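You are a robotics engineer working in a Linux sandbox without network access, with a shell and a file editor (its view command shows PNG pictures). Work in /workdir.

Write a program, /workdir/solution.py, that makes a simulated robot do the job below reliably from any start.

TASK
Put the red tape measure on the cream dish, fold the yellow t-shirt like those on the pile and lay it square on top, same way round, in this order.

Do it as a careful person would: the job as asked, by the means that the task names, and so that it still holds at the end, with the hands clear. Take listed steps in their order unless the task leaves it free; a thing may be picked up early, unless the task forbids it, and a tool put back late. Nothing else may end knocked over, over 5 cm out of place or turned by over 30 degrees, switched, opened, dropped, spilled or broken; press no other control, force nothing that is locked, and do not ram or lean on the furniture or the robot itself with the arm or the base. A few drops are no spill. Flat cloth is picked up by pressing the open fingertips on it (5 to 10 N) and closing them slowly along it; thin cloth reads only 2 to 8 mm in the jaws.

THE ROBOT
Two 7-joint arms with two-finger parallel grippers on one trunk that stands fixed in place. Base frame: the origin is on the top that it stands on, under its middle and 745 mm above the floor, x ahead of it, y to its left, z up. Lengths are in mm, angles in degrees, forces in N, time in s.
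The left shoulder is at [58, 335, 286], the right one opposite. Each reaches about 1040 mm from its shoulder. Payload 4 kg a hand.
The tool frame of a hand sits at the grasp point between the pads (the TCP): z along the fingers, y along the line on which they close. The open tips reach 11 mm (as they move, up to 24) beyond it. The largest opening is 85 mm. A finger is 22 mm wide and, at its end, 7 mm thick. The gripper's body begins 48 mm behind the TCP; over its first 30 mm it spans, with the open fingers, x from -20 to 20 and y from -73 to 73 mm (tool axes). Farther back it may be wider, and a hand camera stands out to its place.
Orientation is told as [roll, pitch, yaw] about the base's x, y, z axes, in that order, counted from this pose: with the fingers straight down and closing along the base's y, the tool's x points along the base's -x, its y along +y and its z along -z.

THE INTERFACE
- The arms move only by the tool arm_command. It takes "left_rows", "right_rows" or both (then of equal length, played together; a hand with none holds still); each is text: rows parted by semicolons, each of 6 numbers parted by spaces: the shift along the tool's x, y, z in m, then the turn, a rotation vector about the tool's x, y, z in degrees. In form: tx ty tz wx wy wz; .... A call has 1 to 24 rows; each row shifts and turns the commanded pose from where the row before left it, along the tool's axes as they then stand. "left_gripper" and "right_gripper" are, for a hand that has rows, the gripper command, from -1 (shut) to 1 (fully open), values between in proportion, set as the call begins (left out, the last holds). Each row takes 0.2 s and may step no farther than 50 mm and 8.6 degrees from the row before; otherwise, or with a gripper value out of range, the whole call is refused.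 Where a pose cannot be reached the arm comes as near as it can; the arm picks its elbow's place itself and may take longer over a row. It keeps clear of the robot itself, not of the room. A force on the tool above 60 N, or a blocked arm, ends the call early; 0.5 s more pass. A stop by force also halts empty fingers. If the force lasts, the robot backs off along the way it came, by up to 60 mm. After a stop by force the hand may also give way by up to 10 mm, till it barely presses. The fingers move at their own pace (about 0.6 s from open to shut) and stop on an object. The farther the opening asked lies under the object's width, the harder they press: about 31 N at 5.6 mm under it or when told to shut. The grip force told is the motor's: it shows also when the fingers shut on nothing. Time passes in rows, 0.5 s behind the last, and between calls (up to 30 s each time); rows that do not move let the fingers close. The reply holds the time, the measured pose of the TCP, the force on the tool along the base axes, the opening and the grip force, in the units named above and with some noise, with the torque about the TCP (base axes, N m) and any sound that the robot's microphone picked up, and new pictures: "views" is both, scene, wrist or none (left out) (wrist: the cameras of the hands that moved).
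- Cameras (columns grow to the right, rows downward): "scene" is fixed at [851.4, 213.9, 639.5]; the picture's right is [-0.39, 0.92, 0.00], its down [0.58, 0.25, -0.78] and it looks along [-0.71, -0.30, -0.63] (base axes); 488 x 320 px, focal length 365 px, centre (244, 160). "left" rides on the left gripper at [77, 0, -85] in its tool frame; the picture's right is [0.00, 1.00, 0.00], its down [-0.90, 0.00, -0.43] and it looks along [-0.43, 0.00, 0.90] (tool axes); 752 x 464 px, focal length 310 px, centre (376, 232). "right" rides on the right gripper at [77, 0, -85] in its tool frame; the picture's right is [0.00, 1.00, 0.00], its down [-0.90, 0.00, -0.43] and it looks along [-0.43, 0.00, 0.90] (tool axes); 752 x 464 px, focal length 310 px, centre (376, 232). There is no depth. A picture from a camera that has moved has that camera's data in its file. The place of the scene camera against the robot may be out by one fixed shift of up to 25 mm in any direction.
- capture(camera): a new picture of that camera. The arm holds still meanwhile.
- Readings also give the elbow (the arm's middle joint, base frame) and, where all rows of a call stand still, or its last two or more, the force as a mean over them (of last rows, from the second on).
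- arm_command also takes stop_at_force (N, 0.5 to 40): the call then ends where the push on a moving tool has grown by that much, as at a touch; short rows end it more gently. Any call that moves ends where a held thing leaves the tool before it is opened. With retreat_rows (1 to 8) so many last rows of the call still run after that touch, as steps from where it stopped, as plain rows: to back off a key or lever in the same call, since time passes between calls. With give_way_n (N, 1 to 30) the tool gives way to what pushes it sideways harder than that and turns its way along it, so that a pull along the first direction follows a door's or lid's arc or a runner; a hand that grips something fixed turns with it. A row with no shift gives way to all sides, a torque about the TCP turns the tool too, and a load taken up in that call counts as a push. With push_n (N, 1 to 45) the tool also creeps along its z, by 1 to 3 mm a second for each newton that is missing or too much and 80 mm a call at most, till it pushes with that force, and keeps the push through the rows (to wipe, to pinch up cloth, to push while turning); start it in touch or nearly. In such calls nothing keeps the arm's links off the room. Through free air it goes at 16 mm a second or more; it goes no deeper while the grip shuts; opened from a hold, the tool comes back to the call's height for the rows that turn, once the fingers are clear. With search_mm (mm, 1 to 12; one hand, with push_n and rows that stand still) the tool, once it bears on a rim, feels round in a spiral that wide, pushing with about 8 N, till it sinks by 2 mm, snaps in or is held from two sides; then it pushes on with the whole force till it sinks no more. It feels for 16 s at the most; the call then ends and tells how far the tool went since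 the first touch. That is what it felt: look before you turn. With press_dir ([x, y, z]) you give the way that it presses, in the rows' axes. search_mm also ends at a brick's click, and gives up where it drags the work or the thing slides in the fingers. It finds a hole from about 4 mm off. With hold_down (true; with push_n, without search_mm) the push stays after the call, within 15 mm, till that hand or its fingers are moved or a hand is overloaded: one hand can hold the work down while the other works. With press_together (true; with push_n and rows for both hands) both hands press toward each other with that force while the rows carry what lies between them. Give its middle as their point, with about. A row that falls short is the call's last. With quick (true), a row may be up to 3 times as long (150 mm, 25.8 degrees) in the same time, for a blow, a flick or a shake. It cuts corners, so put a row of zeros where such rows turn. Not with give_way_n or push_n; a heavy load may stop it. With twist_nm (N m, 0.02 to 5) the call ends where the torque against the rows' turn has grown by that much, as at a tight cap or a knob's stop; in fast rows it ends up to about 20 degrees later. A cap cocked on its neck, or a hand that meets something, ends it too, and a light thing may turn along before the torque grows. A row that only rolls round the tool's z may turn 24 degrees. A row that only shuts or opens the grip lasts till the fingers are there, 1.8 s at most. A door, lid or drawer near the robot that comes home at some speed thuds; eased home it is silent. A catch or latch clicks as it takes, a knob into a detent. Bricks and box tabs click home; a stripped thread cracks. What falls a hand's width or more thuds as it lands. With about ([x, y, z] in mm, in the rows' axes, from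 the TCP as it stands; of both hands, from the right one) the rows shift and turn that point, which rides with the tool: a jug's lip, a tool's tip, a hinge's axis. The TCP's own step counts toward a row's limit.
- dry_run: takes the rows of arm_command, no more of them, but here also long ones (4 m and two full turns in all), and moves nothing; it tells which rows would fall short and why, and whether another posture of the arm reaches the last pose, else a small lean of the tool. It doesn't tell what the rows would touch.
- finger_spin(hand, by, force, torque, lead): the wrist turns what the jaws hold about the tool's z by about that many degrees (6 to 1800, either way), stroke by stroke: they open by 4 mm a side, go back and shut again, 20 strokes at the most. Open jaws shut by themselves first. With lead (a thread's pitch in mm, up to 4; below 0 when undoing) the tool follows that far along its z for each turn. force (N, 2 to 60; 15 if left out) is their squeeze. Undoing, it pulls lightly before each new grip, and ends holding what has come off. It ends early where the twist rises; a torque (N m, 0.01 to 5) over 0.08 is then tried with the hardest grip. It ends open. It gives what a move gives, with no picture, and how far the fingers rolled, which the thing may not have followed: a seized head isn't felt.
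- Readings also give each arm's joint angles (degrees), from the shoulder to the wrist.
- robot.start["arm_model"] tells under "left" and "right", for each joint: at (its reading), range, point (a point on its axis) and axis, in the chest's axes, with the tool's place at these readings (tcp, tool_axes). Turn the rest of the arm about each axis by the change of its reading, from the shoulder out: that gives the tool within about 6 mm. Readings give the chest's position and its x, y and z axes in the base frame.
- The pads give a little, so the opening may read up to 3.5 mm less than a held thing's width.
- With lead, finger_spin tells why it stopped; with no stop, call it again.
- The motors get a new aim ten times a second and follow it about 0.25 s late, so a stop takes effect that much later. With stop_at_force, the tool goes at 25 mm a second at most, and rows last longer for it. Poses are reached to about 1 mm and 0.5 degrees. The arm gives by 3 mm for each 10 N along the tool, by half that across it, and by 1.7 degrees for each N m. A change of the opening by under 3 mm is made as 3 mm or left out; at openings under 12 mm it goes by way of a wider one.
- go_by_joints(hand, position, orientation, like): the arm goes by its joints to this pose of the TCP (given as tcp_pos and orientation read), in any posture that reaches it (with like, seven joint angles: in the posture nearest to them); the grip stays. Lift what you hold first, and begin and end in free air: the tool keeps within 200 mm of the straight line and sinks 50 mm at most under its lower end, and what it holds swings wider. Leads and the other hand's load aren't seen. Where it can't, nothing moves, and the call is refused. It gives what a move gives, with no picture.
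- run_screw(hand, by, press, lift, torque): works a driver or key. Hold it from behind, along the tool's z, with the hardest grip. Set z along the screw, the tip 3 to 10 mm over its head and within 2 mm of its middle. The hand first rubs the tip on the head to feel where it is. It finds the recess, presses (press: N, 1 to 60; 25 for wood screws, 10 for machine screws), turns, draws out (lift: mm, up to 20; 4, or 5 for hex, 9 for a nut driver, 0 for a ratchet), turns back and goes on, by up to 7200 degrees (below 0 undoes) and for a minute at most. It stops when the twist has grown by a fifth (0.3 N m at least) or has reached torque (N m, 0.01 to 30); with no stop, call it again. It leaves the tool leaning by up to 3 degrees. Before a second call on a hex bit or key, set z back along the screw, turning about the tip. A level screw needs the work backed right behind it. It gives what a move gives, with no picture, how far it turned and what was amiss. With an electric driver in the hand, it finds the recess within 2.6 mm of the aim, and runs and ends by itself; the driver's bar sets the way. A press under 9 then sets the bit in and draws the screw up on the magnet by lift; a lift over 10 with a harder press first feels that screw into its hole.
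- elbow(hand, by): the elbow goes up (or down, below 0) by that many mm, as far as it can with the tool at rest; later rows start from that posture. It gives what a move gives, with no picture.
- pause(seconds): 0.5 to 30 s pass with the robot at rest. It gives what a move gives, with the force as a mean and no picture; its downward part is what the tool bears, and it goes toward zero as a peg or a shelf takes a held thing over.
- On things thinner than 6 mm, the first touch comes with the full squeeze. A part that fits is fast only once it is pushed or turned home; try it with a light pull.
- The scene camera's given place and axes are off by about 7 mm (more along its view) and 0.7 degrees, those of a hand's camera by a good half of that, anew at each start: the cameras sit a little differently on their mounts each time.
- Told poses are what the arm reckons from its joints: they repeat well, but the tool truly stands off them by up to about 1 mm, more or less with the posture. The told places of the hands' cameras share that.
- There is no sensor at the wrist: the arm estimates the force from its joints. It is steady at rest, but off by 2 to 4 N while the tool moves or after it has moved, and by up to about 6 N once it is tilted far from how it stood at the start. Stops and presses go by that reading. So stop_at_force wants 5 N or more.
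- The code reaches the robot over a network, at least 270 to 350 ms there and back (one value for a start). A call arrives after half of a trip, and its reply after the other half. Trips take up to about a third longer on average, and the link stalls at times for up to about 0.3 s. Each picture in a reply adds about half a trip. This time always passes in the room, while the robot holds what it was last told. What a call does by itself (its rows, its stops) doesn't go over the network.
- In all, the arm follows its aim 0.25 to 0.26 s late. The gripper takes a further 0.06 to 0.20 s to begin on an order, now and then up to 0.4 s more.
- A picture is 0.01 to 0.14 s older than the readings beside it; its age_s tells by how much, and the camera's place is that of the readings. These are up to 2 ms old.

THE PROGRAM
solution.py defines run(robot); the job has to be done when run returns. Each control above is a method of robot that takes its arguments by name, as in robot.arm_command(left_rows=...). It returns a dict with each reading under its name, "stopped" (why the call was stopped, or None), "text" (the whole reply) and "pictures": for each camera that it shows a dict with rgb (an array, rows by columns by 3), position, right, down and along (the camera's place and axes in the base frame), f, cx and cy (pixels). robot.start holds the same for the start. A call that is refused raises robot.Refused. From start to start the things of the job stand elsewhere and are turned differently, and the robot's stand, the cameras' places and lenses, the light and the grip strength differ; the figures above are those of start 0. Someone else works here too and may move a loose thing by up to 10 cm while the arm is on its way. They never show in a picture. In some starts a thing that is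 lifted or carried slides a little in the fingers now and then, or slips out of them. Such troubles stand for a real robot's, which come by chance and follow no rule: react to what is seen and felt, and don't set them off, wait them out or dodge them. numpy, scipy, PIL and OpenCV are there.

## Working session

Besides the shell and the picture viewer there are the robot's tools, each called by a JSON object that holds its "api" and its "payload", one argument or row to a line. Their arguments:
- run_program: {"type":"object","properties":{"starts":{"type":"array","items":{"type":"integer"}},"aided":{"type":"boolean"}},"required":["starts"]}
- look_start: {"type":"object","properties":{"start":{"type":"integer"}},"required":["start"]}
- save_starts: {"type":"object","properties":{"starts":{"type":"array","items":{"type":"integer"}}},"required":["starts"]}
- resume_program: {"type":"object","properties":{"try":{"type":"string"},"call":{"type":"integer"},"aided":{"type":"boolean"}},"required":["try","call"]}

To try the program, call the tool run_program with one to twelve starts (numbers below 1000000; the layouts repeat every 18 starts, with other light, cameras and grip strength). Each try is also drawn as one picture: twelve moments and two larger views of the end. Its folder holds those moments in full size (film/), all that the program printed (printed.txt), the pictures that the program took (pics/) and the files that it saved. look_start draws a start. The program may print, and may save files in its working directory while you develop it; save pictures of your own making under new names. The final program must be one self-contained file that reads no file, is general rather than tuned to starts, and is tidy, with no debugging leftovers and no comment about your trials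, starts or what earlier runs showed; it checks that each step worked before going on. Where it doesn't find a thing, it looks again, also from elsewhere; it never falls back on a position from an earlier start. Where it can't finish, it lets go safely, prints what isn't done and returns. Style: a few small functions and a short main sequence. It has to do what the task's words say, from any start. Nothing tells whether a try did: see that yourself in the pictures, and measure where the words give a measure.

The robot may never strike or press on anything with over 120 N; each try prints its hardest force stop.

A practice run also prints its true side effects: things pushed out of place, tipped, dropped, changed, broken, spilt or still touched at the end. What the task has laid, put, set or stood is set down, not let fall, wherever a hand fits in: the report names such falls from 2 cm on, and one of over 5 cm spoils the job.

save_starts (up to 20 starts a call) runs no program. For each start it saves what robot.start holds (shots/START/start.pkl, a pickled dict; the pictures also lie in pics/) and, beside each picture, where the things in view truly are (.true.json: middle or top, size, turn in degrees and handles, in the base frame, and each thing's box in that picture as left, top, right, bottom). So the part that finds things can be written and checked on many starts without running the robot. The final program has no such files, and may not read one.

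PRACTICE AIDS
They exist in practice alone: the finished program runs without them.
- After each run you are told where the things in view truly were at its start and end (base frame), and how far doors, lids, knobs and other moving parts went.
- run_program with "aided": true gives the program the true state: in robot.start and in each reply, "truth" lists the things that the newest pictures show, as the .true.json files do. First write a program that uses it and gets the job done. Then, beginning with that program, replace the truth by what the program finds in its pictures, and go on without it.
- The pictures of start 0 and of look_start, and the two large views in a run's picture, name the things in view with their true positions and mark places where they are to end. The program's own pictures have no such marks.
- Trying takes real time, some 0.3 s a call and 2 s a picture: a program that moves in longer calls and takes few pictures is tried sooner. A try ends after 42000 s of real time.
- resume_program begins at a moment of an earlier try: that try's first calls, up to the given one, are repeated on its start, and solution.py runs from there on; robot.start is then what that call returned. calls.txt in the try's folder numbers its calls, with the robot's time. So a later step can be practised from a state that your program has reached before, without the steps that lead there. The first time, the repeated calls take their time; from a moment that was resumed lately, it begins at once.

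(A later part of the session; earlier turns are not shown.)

View /workdir/dev/a.png

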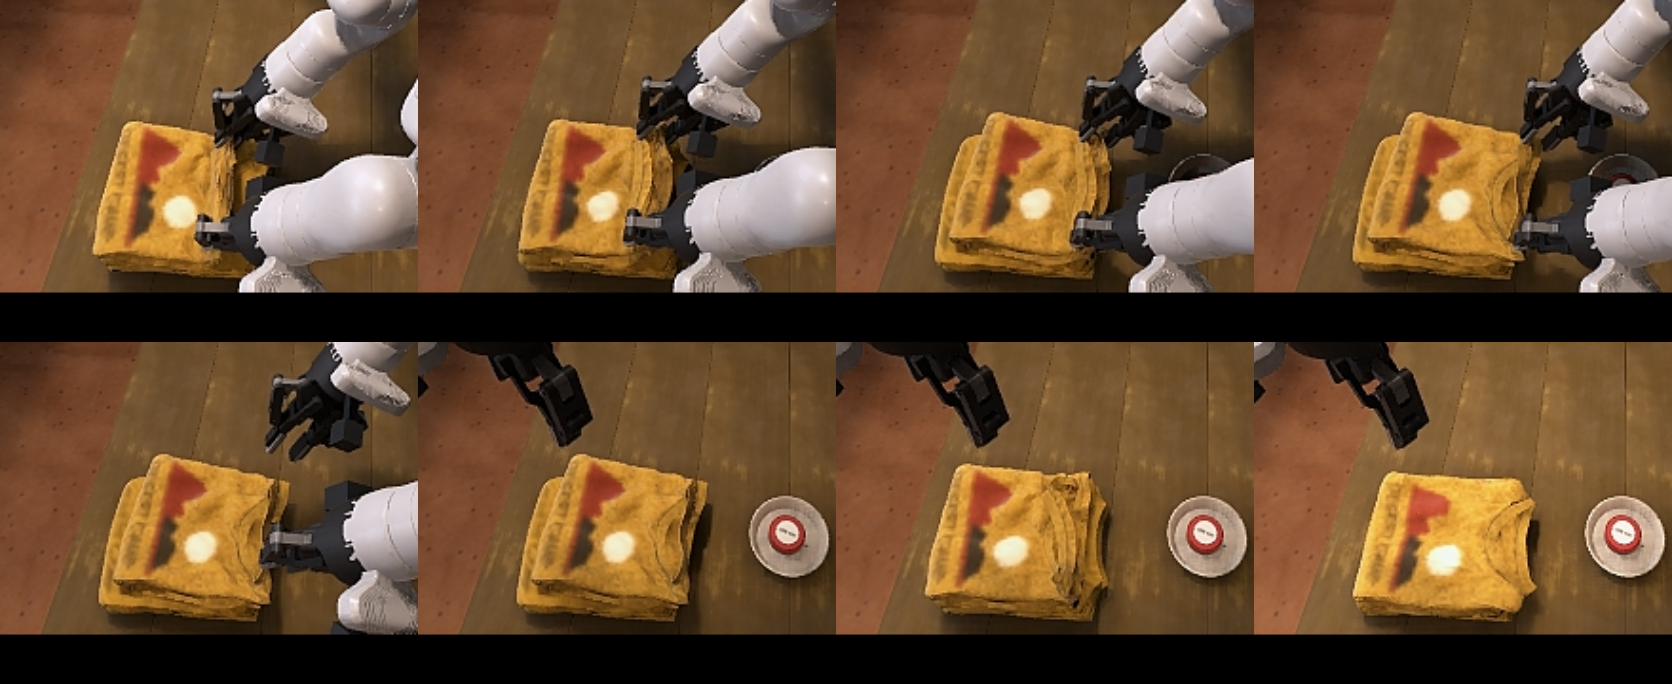

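```bash
cd /workdir/dev && cat parts/g_shirt.py parts/h_steps.py
```

```text
# ---------------------------------------------------------------- the shirt's stages and the room that they need

SHAPES = {"flat": garment(OPEN_SIDE, OPEN_SIDE), "plus open": garment(OPEN_SIDE, FOLDED_SIDE),
          "minus open": garment(FOLDED_SIDE, OPEN_SIDE), "strip": garment(FOLDED_SIDE, FOLDED_SIDE),
          "packet": garment(PACKET_SIDE, PACKET_SIDE) * (1, 1.06)}
AFTER_FOLD = {"flat": {1: "minus open", -1: "plus open"}, "plus open": {1: "strip"}, "minus open": {-1: "strip"}}
HEM = [(x, LENGTH) for x in range(-150, 151, 15)] + list(product((-HEM_HALF, HEM_HALF), range(LENGTH - 120, LENGTH, 15)))
CUFF_LINE = 165  # where the hands end, along the shirt, when they lay it down by its sleeves
TAIL_LENGTH = 370
BITE, FOLD_LINE, SEAM_GRIP, HAND_GAP = 24, 86, 365, 142
HEM_BITE, HEM_LANDING, PACKET_GRIP, PACKET_GAP = 24, 48, 82, 128
# The packet's way on to the pile: how far along the pile, how high, and how far the fingers lean back.
ON_TO_PILE = ((255, 235, 15), (257, 188, 15), (208, 183, 17), (158, 170, 21), (113, 142, 27), (81, 104, 33), (66, 74, 35))
PULLS, SLACKS = (0, 35, 55, 75, 95), (0, 50)
PATS = [(x, y) for y in (155, 112, 70) for x in (-22, 22)]
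SMOOTHING, SMOOTH_LEAN, SMOOTH_PRESS = [(0, 88), (-55, 84), (55, 84)], -10, 8
DRAG_PRICE, PUSH_PRICE = 4, 5

Shirt = namedtuple("Shirt", "stage frame outline")


def both(x, *ys):
    return [[(x, y), (-x, y)] for y in ys]


def find_hem(outline, expected):
    """The shirt's frame as its two squarest corners give it, and how far its lower part is from that."""
    tree, found = cKDTree(outline), []
    for direction in range(0, 360, 10):
        plus, minus = corner(outline, direction - 45), corner(outline, direction + 45)
        frame = shifted(np.array([*(plus + minus)[:2] / 2, heading(plus - minus) + 90]), (0, -LENGTH))
        found.append((frame, tree.query(place(frame, HEM))[0].mean()))
    return min(found, key=lambda hem: hem[1] + min(abs(wrap(hem[0][2] - expected)) / 10, 8))


def recognise(job, outline, printed, stages, direction):
    """The shirt, at one of the stages that are expected of it or else at an earlier one."""
    hem, misfit = find_hem(outline, direction)
    fits = [(*fit(job.table, outline, SHAPES[stage], [direction]), stage) for stage in stages]
    fits.append((*fit(job.table, outline, SHAPES["flat"], [direction, hem[2]]), "face up" if printed else "flat"))
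    frame, agreement, stage = max(fits, key=lambda found: found[1])
    turned_over, kept = (handling(hem[None], both(across, LENGTH), [job.plus_hand])[0] for across in (-HEM_HALF, HEM_HALF))
    if agreement > (0.9 if stage == "flat" and stage not in stages else 0.72) and not (stage == "face up" and turned_over < kept):
        return Shirt(stage, frame, outline)
    hem_out = misfit < (12 if area(outline) > 75000 else 9) and np.ptp(local(hem, outline)[:, 0]) > 2 * HEM_HALF + 50
    return Shirt("hem out" if hem_out else "crumpled", hem, outline)


def examine(job, frame, spots=((0, 110), (0, 350)), stages=()):
    """Looks at these spots of the frame, and at others until the whole shirt has been seen."""
    chart, spots, elsewhere = Chart(job.table), list(place(frame, spots)), job.table.lookouts()
    middle = np.mean(spots, 0)
    for looks in range(12):
        chart.add(job.arms.look(spots.pop(0)), 12 if "packet" in stages else 5)
        outline, unseen, printed = chart.garment_near(middle)
        if not spots:
            spots = [elsewhere.pop()] if outline is None and elsewhere else list(unseen[len(unseen) // 2:][:1])
        if not spots:
            break
    if outline is None:
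        raise Setback("the t-shirt was not found")
    job.shirt = recognise(job, outline, printed, stages, frame[2])


def tail_need(job, frames):
    holder, off_centre = 1 - job.plus_hand, norm(place(frames, (0, TAIL_LENGTH / 2)) - (350, 0), axis=-1)
    return (job.table.crowding(frames, np.vstack(both(70, 120, TAIL_LENGTH + 50))) + handling(frames, [[(0, 0), (0, TAIL_LENGTH)]], [holder])
            + remoteness(holder, place(frames, (0, TAIL_LENGTH + 80))) + off_centre / 1000)


def trailing_need(job, frames, slack):
    """Where the table is shallow, the hands come back by the slack before they set the sleeves down."""
    zone = np.vstack(both(225, CUFF_LINE + slack / 2 - 10) + both(HEM_HALF + 15, LENGTH + 35))
    holds = both(215, CUFF_LINE + (slack or -20), LENGTH + 100) + both(HEM_HALF, LENGTH)
    return job.table.crowding(frames, zone) + job.table.crowding(frames, zone + (0, 90), True) + handling(frames, holds) + slack / 10


def hem_out_need(job, frames):
    toward_robot = np.maximum(-vec(frames[:, 2])[:, 0], 0)
    return np.min([trailing_need(job, frames, slack) for slack in SLACKS], 0) + 3 * toward_robot


def side_need(job, frames, stage, side):
    zone = np.array([(-70, 45), (128, 60), (262, 105), (178, SEAM_GRIP), (155, LENGTH), (-70, LENGTH)]) * (side, 1)
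    holds = np.array([[CUFF, (HEM_HALF, SEAM_GRIP)], [(-70, CUFF[1]), (10, SEAM_GRIP)]]) * (side, 1)
    later = fold_need(job, frames, AFTER_FOLD[stage][side])
    after_drag = DRAG_PRICE + np.sqrt(later) / (4 if stage == "flat" else 1.2)
    return job.table.crowding(frames, zone) + handling(frames, holds) + np.minimum(later, after_drag)


def packet_need(job, frames):
    """On the way from these frames to the pile the hands are so close that one camera has to face outward."""
    across = SIDE[job.plus_hand] * 100
    there, on_pile = place(frames[:, None], both(across, -35)[0]), place(job.pile, both(-across, 50)[0])
    return np.maximum(np.maximum(outward_twists(there), outward_twists(on_pile)).min(-1) - 125, 0) / 4


def half_fold_need(job, frames, pull):
    """The hem may pull the strip a little way, so that the shoulders come to lie on the table."""
    pulled = np.vstack(both(HALF_WIDTH, max(pull - 12, 0) - 12, pull + LENGTH))
    holds = both(HAND_GAP / 2, pull - 35, LENGTH)
    packets = np.c_[place(frames, (0, pull)), frames[:, 2]]
    return 2 * job.table.crowding(frames, pulled) + handling(frames, holds, [job.plus_hand]) + packet_need(job, packets) + pull / 50


def fold_need(job, frames, stage):
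    """How much room the folds that are still to come lack, with the shirt in each of the frames."""
    if stage in AFTER_FOLD:
        return np.min([side_need(job, frames, stage, side) for side in AFTER_FOLD[stage]], 0)
    return np.min([half_fold_need(job, frames, pull) for pull in PULLS], 0)


def flat_need(job, frames):
    swept = np.vstack(both(100, -70) + both(CUFF[0], 20, CUFF[1]) + both(HEM_HALF, LENGTH + 20))
    holding = sum(handling(frames, both(HEM_HALF - 15, y), [job.plus_hand], LENGTH - 10 - y) for y in (0, LENGTH - 10))
    off_table = lack(20 - job.table.margin(place(frames[:, None], both(HEM_HALF - 15, LENGTH)[0]))).sum(-1) / 4
    return job.table.crowding(frames, swept, True) / 3 + holding + off_table + packet_need(job, frames) / 2 + fold_need(job, frames, "flat")


def site(job, need):
    return job.table.best_site(lambda frames: need(job, frames))


def push_need(table, starts, goals, shirt):
    """How hard it is to push the dish straight from the starts to the goals, past the shirt."""
    middle, radius = cv2.minEnclosingCircle(shirt.outline.astype(np.float32))
    others = [(*middle, radius - 10), *(disc for name, discs in table.things.items() if name != "dish" for disc in discs)]
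    way, track = unit(goals - starts), np.linspace(starts, goals, 12)
    fingers = np.array([starts - PUSH_FROM * way, goals - DISH_RADIUS * way])
    gaps = np.vstack([np.minimum(clearance(track, others), table.margin(track)) - DISH_RADIUS, clearance(fingers, others) - 30])
    return lack(12 - gaps).sum(0) + np.minimum(remoteness(LEFT, fingers).sum(0), remoteness(RIGHT, fingers).sum(0)) / 2


def dish_parking(job):
    """Where the dish has to wait so that the shirt can be spread out; its own place if that will do."""
    def sites(*dishes):
        job.table.things["dish"] = [(*dish, DISH_RADIUS) for dish in dishes]
        return [site(job, need) for need in (tail_need, hem_out_need, flat_need)]

    spots = job.table.spots(15)
    pushing = push_need(job.table, job.dish, spots, job.shirt) + push_need(job.table, spots, job.dish, job.shirt)
    nearness = sum(lack(420 - norm(spots - place(frame, (0, LENGTH / 2)), axis=1)) / 20 for frame, _ in sites()[1:])
    best = np.argmin(pushing + nearness + norm(spots - job.dish, axis=1) / 200)
    parked_cost, home_cost = (sum(cost for _, cost in sites(dish)) for dish in (spots[best], job.dish))
    return spots[best] if parked_cost + pushing[best] + PUSH_PRICE < home_cost else job.dish


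# ---------------------------------------------------------------- spreading the shirt out

def draw_out(job, tip, face_up):
    """Hangs the shirt from a tip and trails it on the table, its print up; the other hand takes the far sleeve."""
    arms, holder, tail = job.arms, 1 - job.plus_hand, site(job, tail_need)[0]
    tip, start = roomy(job.table, tip, TIP_BITE), place(tail, (0, TAIL_LENGTH))
    options = []
    for side in (90, -90):
        first = easy_yaw(holder, tip, tip[2] + side)
        turned = easy_yaw(holder, start, first + tail[2] - tip[2] - 180 * face_up - 25)
        stations = [pose(place(tail, (0, y)), height, turned) for y, height in ((TAIL_LENGTH, 465), (TAIL_LENGTH - 65, 400), (0, 180))]
        options.append({holder: [pose(tip, 130, first), pose((tip[:2] + start) / 2, 470, first), *stations]})
    path = arms.easiest(options)[holder]
    yaws = {holder: path[0][3]}
    pinch(arms, sight(arms, {holder: tip}, yaws, 8), yaws, TIP_BITE)
    arms.move({holder: path[:3]})
    arms.move({holder: path[3:]})
    trailing = place(tail, (0, TAIL_LENGTH - 90))
    outlines = [outline for outline, _ in arms.look(start, HOVER).cloths() if depth_in(outline, trailing) > -50]
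    end = roomy(job.table, corner(beside_pile(job.table, outlines), tail[2]), TIP_BITE)
    grasp(arms, {job.plus_hand: end}, {job.plus_hand: [pose(end, 300, tail[2])]}, TIP_BITE)


def lay_by_sleeves(job):
    """Stretches the shirt between the hands and lays it down with its hem trailing."""
    arms, frame = job.arms, site(job, hem_out_need)[0]
    end = shifted(frame, (0, CUFF_LINE), 180)
    first = min((LEFT, RIGHT), key=lambda hand: handling(end[None], both(215, 0, -360), [hand])[0])
    sides = {first: 1, 1 - first: -1}

    def hanging(hand, half):
        return pose(place(end, (sides[hand] * half, -220)), 370, end[2] + 90)

    half = min(norm(np.diff(arms.poses[:, :2], axis=0)) / 2, 185)
    paths = arms.easiest(half_turns({hand: [hanging(hand, half), *sweep(end, side * 215, 290)] for hand, side in sides.items()}))
    arms.move({hand: [arms.poses[hand] + pose((0, 0), 150, 0), path[0]] for hand, path in paths.items()})
    arms.move({hand: [pose(hanging(hand, 218), 370, path[0, 3])] for hand, path in paths.items()}, step=5, stop_at_force=5)
    half = norm(np.diff(arms.poses[:, :2], axis=0)) / 2 - 8
    slack = min(SLACKS, key=lambda slack: trailing_need(job, frame[None], slack)[0])
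    paths = {hand: [pose(station, station[2], paths[hand][0, 3]) for station in sweep(end, side * half, 290, slack)] for hand, side in sides.items()}
    lay(arms, paths, stroke=[(0, 100)] if slack else EDGE_STROKE)
    examine(job, frame, [(0, 300)])
    return frame, {hand: -side for hand, side in sides.items()}


def change_grip(job, frame, sides):
    """One hand had no sleeve: it takes the tip that trails behind it, and the other hand takes what it had."""
    outline = job.shirt.outline
    sleeve = max((corner(outline, frame[2] + turn) for turn in (-45, 45)), key=lambda tip: np.abs(local(frame, tip)).sum())
    grips = {hand: sleeve if side * local(frame, sleeve)[0] > 0 else corner(outline, frame[2] - 125 * side) for hand, side in sides.items()}
    grasp(job.arms, {hand: roomy(job.table, grip, TIP_BITE) for hand, grip in grips.items()}, {hand: [] for hand in grips}, TIP_BITE)


def unfold(job):
    """From any state, gets a sleeve into each hand and the hem out on the table."""
    stage, frame, outline = job.shirt
    if stage == "face up":
        tip = corner(outline, frame[2] - 100)
    else:
        middle = centroid(outline)
        tip = corner(outline, heading(outline[norm(outline - middle, axis=1).argmax()] - middle))
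    draw_out(job, tip, stage == "face up")
    frame, sides = lay_by_sleeves(job)
    for _ in range(3):
        if job.shirt.stage == "crumpled":
            change_grip(job, frame, sides)
            frame, sides = lay_by_sleeves(job)


def lay_flat(job):
    """Lifts the shirt by the corners of its hem and lays it out at full length."""
    _, frame, outline = job.shirt
    goal = site(job, flat_need)[0]
    end = shifted(goal, (0, LENGTH - 25))
    grips = [np.array([*corner(outline, frame[2] + turn)[:2], frame[2] + 0.7 * turn]) for turn in (-45, 45)]
    grips, _ = share_out(grips, [[grip] for grip in grips])
    paths = {}
    for hand, grip in grips.items():
        across = (HEM_HALF - 17) * (1 if hand == job.plus_hand else -1)
        held = np.sign(local(frame, grip)[0]) * abs(across)
        paths[hand] = [pose(place(frame, (held, LENGTH - back)), height, frame[2] + 90) for back, height in ((50, 150), (150, 440))]
        off_table = np.clip(15 - job.table.margin(place(end, (across, 0))), 0, 30)
        paths[hand] += sweep(end, across - np.copysign(off_table, across), 395)
    paths = grasp(job.arms, grips, paths, 34)
    job.arms.move(part(paths, 0, 3))
    lay(job.arms, part(paths, 3))
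    examine(job, goal, stages=["flat"])


# ---------------------------------------------------------------- folding

def side_grips(shirt, side):
    """The tip of that side's sleeve, and its seam above the hem."""
    x, y = local(shirt.frame, shirt.outline).T
    spots = [side * x - 0.35 * np.abs(y - CUFF[1]) - 1000 * (y > 220), side * x - np.abs(y - SEAM_GRIP)]
    return [np.array([*shirt.outline[merit.argmax()], shirt.frame[2] - 90 * side]) for merit in spots]


def make_room(job):
    """Drags the shirt by one side, if that is worth it for the next folds; tells whether it did."""
    stage, frame, _ = job.shirt
    least, best = fold_need(job, frame[None], stage)[0] - DRAG_PRICE, None
    for side in (1, -1):
        grips = side_grips(job.shirt, side)
        held = local(frame, np.array(grips)) - (side * BITE, 0)
        taking = handling(frame[None], [local(frame, np.array(grips))])[0] + lack(25 - job.table.room(np.array(grips)[:, :2])).sum()

        def cost(frames):
            shift = local(frame, place(frames[:, None], held)) - held
            dragging = (lack(2 * np.abs(shift[..., 1]) - side * shift[..., 0] - 10) + shift[..., 0] ** 2 / 5e4).sum(-1)
            return taking + dragging + handling(frames, [held]) + fold_need(job, frames, stage)

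        if taking < least:
            goal, total = job.table.best_site(cost)
            if total < least:
                least, best = total, (grips, held, goal)
    if best is None:
        return False
    grips, held, goal = best
    goal[2] = frame[2] + wrap(goal[2] - frame[2])
    middle = held.mean(0)
    stations = np.linspace(shifted(frame, middle), shifted(goal, middle), 6)
    paths = [[pose(place(station, spot - middle), 6, station[2]) for station in stations] for spot in held]
    lay(job.arms, grasp(job.arms, *share_out(grips, paths), BITE, 3), grips[0][2] + goal[2] - frame[2])
    examine(job, goal, stages=[stage])
    return True


def fold_side(job):
    stage, frame, _ = job.shirt
    side = min(AFTER_FOLD[stage], key=lambda side: side_need(job, frame[None], stage, side)[0])
    grips, paths = side_grips(job.shirt, side), []
    for grip in grips:
        start = place(grip, (0, -BITE))
        x, y = local(frame, start)
        paths.append(arc(start, place(frame, (2 * side * FOLD_LINE - x, y)), frame[2], 0.6, 12))
    lay(job.arms, grasp(job.arms, *share_out(grips, paths), BITE))
    examine(job, frame, stages=[AFTER_FOLD[stage][side], stage])


def span_at(shirt, length):
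    """The middle of the folded shirt at that length, and how far from it the hands take hold."""
    x, y = local(shirt.frame, shirt.outline).T
    x = x[np.argsort(np.abs(y - length))[:40]]
    return (x.min() + x.max()) / 2, np.clip(np.ptp(x) / 2 - 13, 60, HAND_GAP / 2)


def shoulders_shift(job, frame):
    """How far the strip's shoulders lie from where the frame has them, as the hands see it from where they are."""
    chart, rim = Chart(job.table), resample(SHAPES["strip"], 5)
    for hand in (LEFT, RIGHT):
        chart.add(job.arms.view(hand), 5)
    outline = chart.garment_near(place(frame, (0, 50)))[0]
    if outline is None:
        return np.zeros(2)
    tree, shoulders = cKDTree(outline), place(frame, rim[rim[:, 1] < 100])
    return minimise(lambda shifts: (tree.query(shoulders + shifts[:, None])[0].clip(max=25) ** 2).mean(1), np.zeros(2), (8, 8), 4)[0]


def fold_in_half(job):
    """Brings the hem over to the shoulders."""
    shirt = job.shirt
    pull = min(PULLS, key=lambda pull: half_fold_need(job, shirt.frame[None], pull)[0])
    pulled, yaw = shifted(shirt.frame, (0, pull)), shirt.frame[2] + 90
    middle, half = span_at(shirt, LENGTH - 35)
    grips, paths = [], []
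    for across in (half, -half):
        grips.append(shifted(shirt.frame, (middle + across, LENGTH)))
        start, end = place(pulled, [(middle + across, LENGTH - HEM_BITE), (across, HEM_LANDING + HEM_BITE)])
        paths.append([pose(start, 6, yaw), *arc(start, end, yaw, 0.75, 14)])
    paths = grasp(job.arms, *share_out(grips, paths, [job.plus_hand]), HEM_BITE, 4)
    rucked = max(LENGTH - HEM_BITE - local(shirt.frame, job.arms.poses)[:, 1].mean(), 0)
    job.arms.move(part(paths, 0, 9), step=36)
    shift = shoulders_shift(job, pulled)
    lay(job.arms, {hand: path[9:] + pose(shift + 0.8 * rucked * vec(pulled[2]), 0, 0) for hand, path in paths.items()})
    examine(job, pulled + (*shift, 0), [(0, 100)], ["packet", "strip"])


def collar_frame(shirt):
    """The packet's frame, as its collar's end alone gives it."""
    x, y = local(shirt.frame, shirt.outline).T
    return shifted(shirt.frame, (span_at(shirt, PACKET_GRIP)[0], np.median(y[(np.abs(x) < 70) & (y < 100)]) - 7))


def turn_over(packet, pile, across):
    """The path that lifts the packet by its shoulders until it hangs, and draws it on to the pile over its far edge."""
    up = [pose(place(packet, (across, PACKET_GRIP + 107 * (1 - np.cos(angle)))), 8 + 173 * np.sin(angle),
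               packet[2] + 90, 16 * np.cos(angle) * vec(packet[2])) for angle in np.linspace(0.14, 1.57, 6)]
    down = [pose(place(pile, (-across, along)), height, pile[2] + 90, lean * vec(pile[2])) for along, height, lean in ON_TO_PILE]
    return up + [pose(up[-1], down[0][2], up[-1][3])] + down


def over_pile(job, spots, turn, lean=0):
    """Brings the hand that it suits over the first of these spots on the pile; gives the hand and its poses at them."""
    stations = [pose(spot, 88, job.pile[2] + turn, lean * vec(job.pile[2])) for spot in place(job.pile, spots)]
    (hand, path), = job.arms.easiest([choice for hand in (LEFT, RIGHT) for choice in half_turns({hand: stations})]).items()
    job.arms.approach({hand: pose(path[0], 160, path[0, 3])})
    return hand, path


def smooth_collar(job):
    """One finger pins the shirt below its collar while the other, opening, strokes out to the edge."""
    arms, (hand, path) = job.arms, over_pile(job, SMOOTHING, 90, SMOOTH_LEAN)
    for station in path:
        arms.move({hand: [arms.raised(hand, 130)]})
        arms.move({hand: [station + pose((0, 0), 42, 0), station]}, 22)
        arms.move({hand: [station - pose((0, 0), 60, 0)]}, step=5, stop_at_force=SMOOTH_PRESS)
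        for width in (43, 64, WIDE_OPEN):
            arms.move({hand: [arms.poses[hand] - pose(10.5 * vec(job.pile[2]), 2, 0)]}, width, rest=1, push_n=SMOOTH_PRESS)


def pat_down(job):
    """Presses the folded shirt flat, from its fold to its shoulders."""
    arms, (hand, path) = job.arms, over_pile(job, PATS, 0)
    for station in path:
        arms.move({hand: [arms.raised(hand, 88), station, pose(station, 72, station[3])]})
        arms.move({hand: [pose(station, 28, station[3])]}, step=5, stop_at_force=10)


def lay_on_pile(job):
    """Takes hem and shoulders together, and turns the packet face up as it goes down on the pile."""
    locate_pile(job, place(job.pile, (0, FOLDED_LENGTH / 2)))
    packet, half = collar_frame(job.shirt), PACKET_GAP / 2
    grips = [shifted(packet, (across, 18), 180) for across in (half, -half)]
    paths = [turn_over(packet, job.pile, across) for across in (half, -half)]
    paths = grasp(job.arms, *share_out(grips, paths, [job.plus_hand]), PACKET_GRIP - 18, 6.5, brush=14, fixed=True)
    down = within_reach(part(paths, -len(ON_TO_PILE)), -1)
    job.arms.move(part(paths, 0, -len(ON_TO_PILE)), step=32)
    job.arms.move(part(down, 0, 1), step=32)
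    lay(job.arms, part(down, 1), job.pile[2] + 180, FLAP_STROKE)
    return True


def lies_square(job):
    """Whether the print on top is where it belongs, with nothing far out beyond the pile's edges."""
    middle = shifted(job.pile, (0, FOLDED_LENGTH / 2))
    view = job.arms.look(middle, 380)
    for outline, inside in view.cloths(PILE_HEIGHT + 5):
        rock = view.at_height(np.argwhere(view.rock(inside))[:, ::-1], PILE_HEIGHT + 12)
        if len(rock) > 30 and (np.abs(local(middle, outline)) - (HALF_WIDTH, FOLDED_LENGTH / 2)).max() < 25:
            return np.abs(local(job.pile, np.median(rock, 0)) - ROCK).max() < 25
    return False


def finish_pile(job):
    smooth_collar(job)
    pat_down(job)
    return lies_square(job)


def shift_dish(job, goal):
    return norm(goal - job.dish) < 25 or persist(job, slide_dish, 5, goal)


def advance_shirt(job):
    """Takes the shirt one stage on from where it is; where a stage will not give way, it begins afresh."""
    stage = job.shirt.stage
    if stage == "unknown":
        examine(job, job.shirt.frame, stages=[stage for stage in job.stages[-1:] if stage in SHAPES])
        return
    if job.stages[-3:] == [stage] * 3 or stage == "hem out" and job.stages[-2:] == [stage] * 2:
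        stage = "crumpled"
    job.stages.append(stage)
    try:
        if stage in ("crumpled", "face up"):
            shift_dish(job, job.parking)
            unfold(job)
        elif stage == "hem out":
            lay_flat(job)
        elif stage == "packet":
            if push_need(job.table, job.dish, job.home[None], job.shirt)[0] < 2:
                shift_dish(job, job.home)
            return lay_on_pile(job)
        elif not make_room(job):
            fold_in_half(job) if stage == "strip" else fold_side(job)
    except Setback:
        job.shirt = job.shirt._replace(stage="unknown")
        raise


def persist(job, step, turns, *details):
    """Repeats a step until it finds its work done, letting go safely after each setback."""
    in_a_row = 0
    while turns and in_a_row < 4:
        try:
            if step(job, *details):
                return True
            in_a_row = 0
        except (Setback, job.arms.robot.Refused) as setback:
            print("Setback:", setback)
            let_go(job.arms)
            in_a_row += 1
        turns -= 1
    return False


def run(robot):
    job = Job(robot)
    if not (persist(job, survey, 2) and persist(job, put_tape_on_dish, 6)):
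        print("Not done: the tape measure is not on the dish, and the t-shirt is not folded.")
        return
    job.home, job.parking = job.dish, dish_parking(job)
    if not (persist(job, advance_shirt, 30) and persist(job, finish_pile, 2)):
        print("Not done: the t-shirt does not lie folded and square on the pile.")
    if not shift_dish(job, job.home):
        print("Not done: the dish is not back in its place.")
    job.arms.approach({})
```

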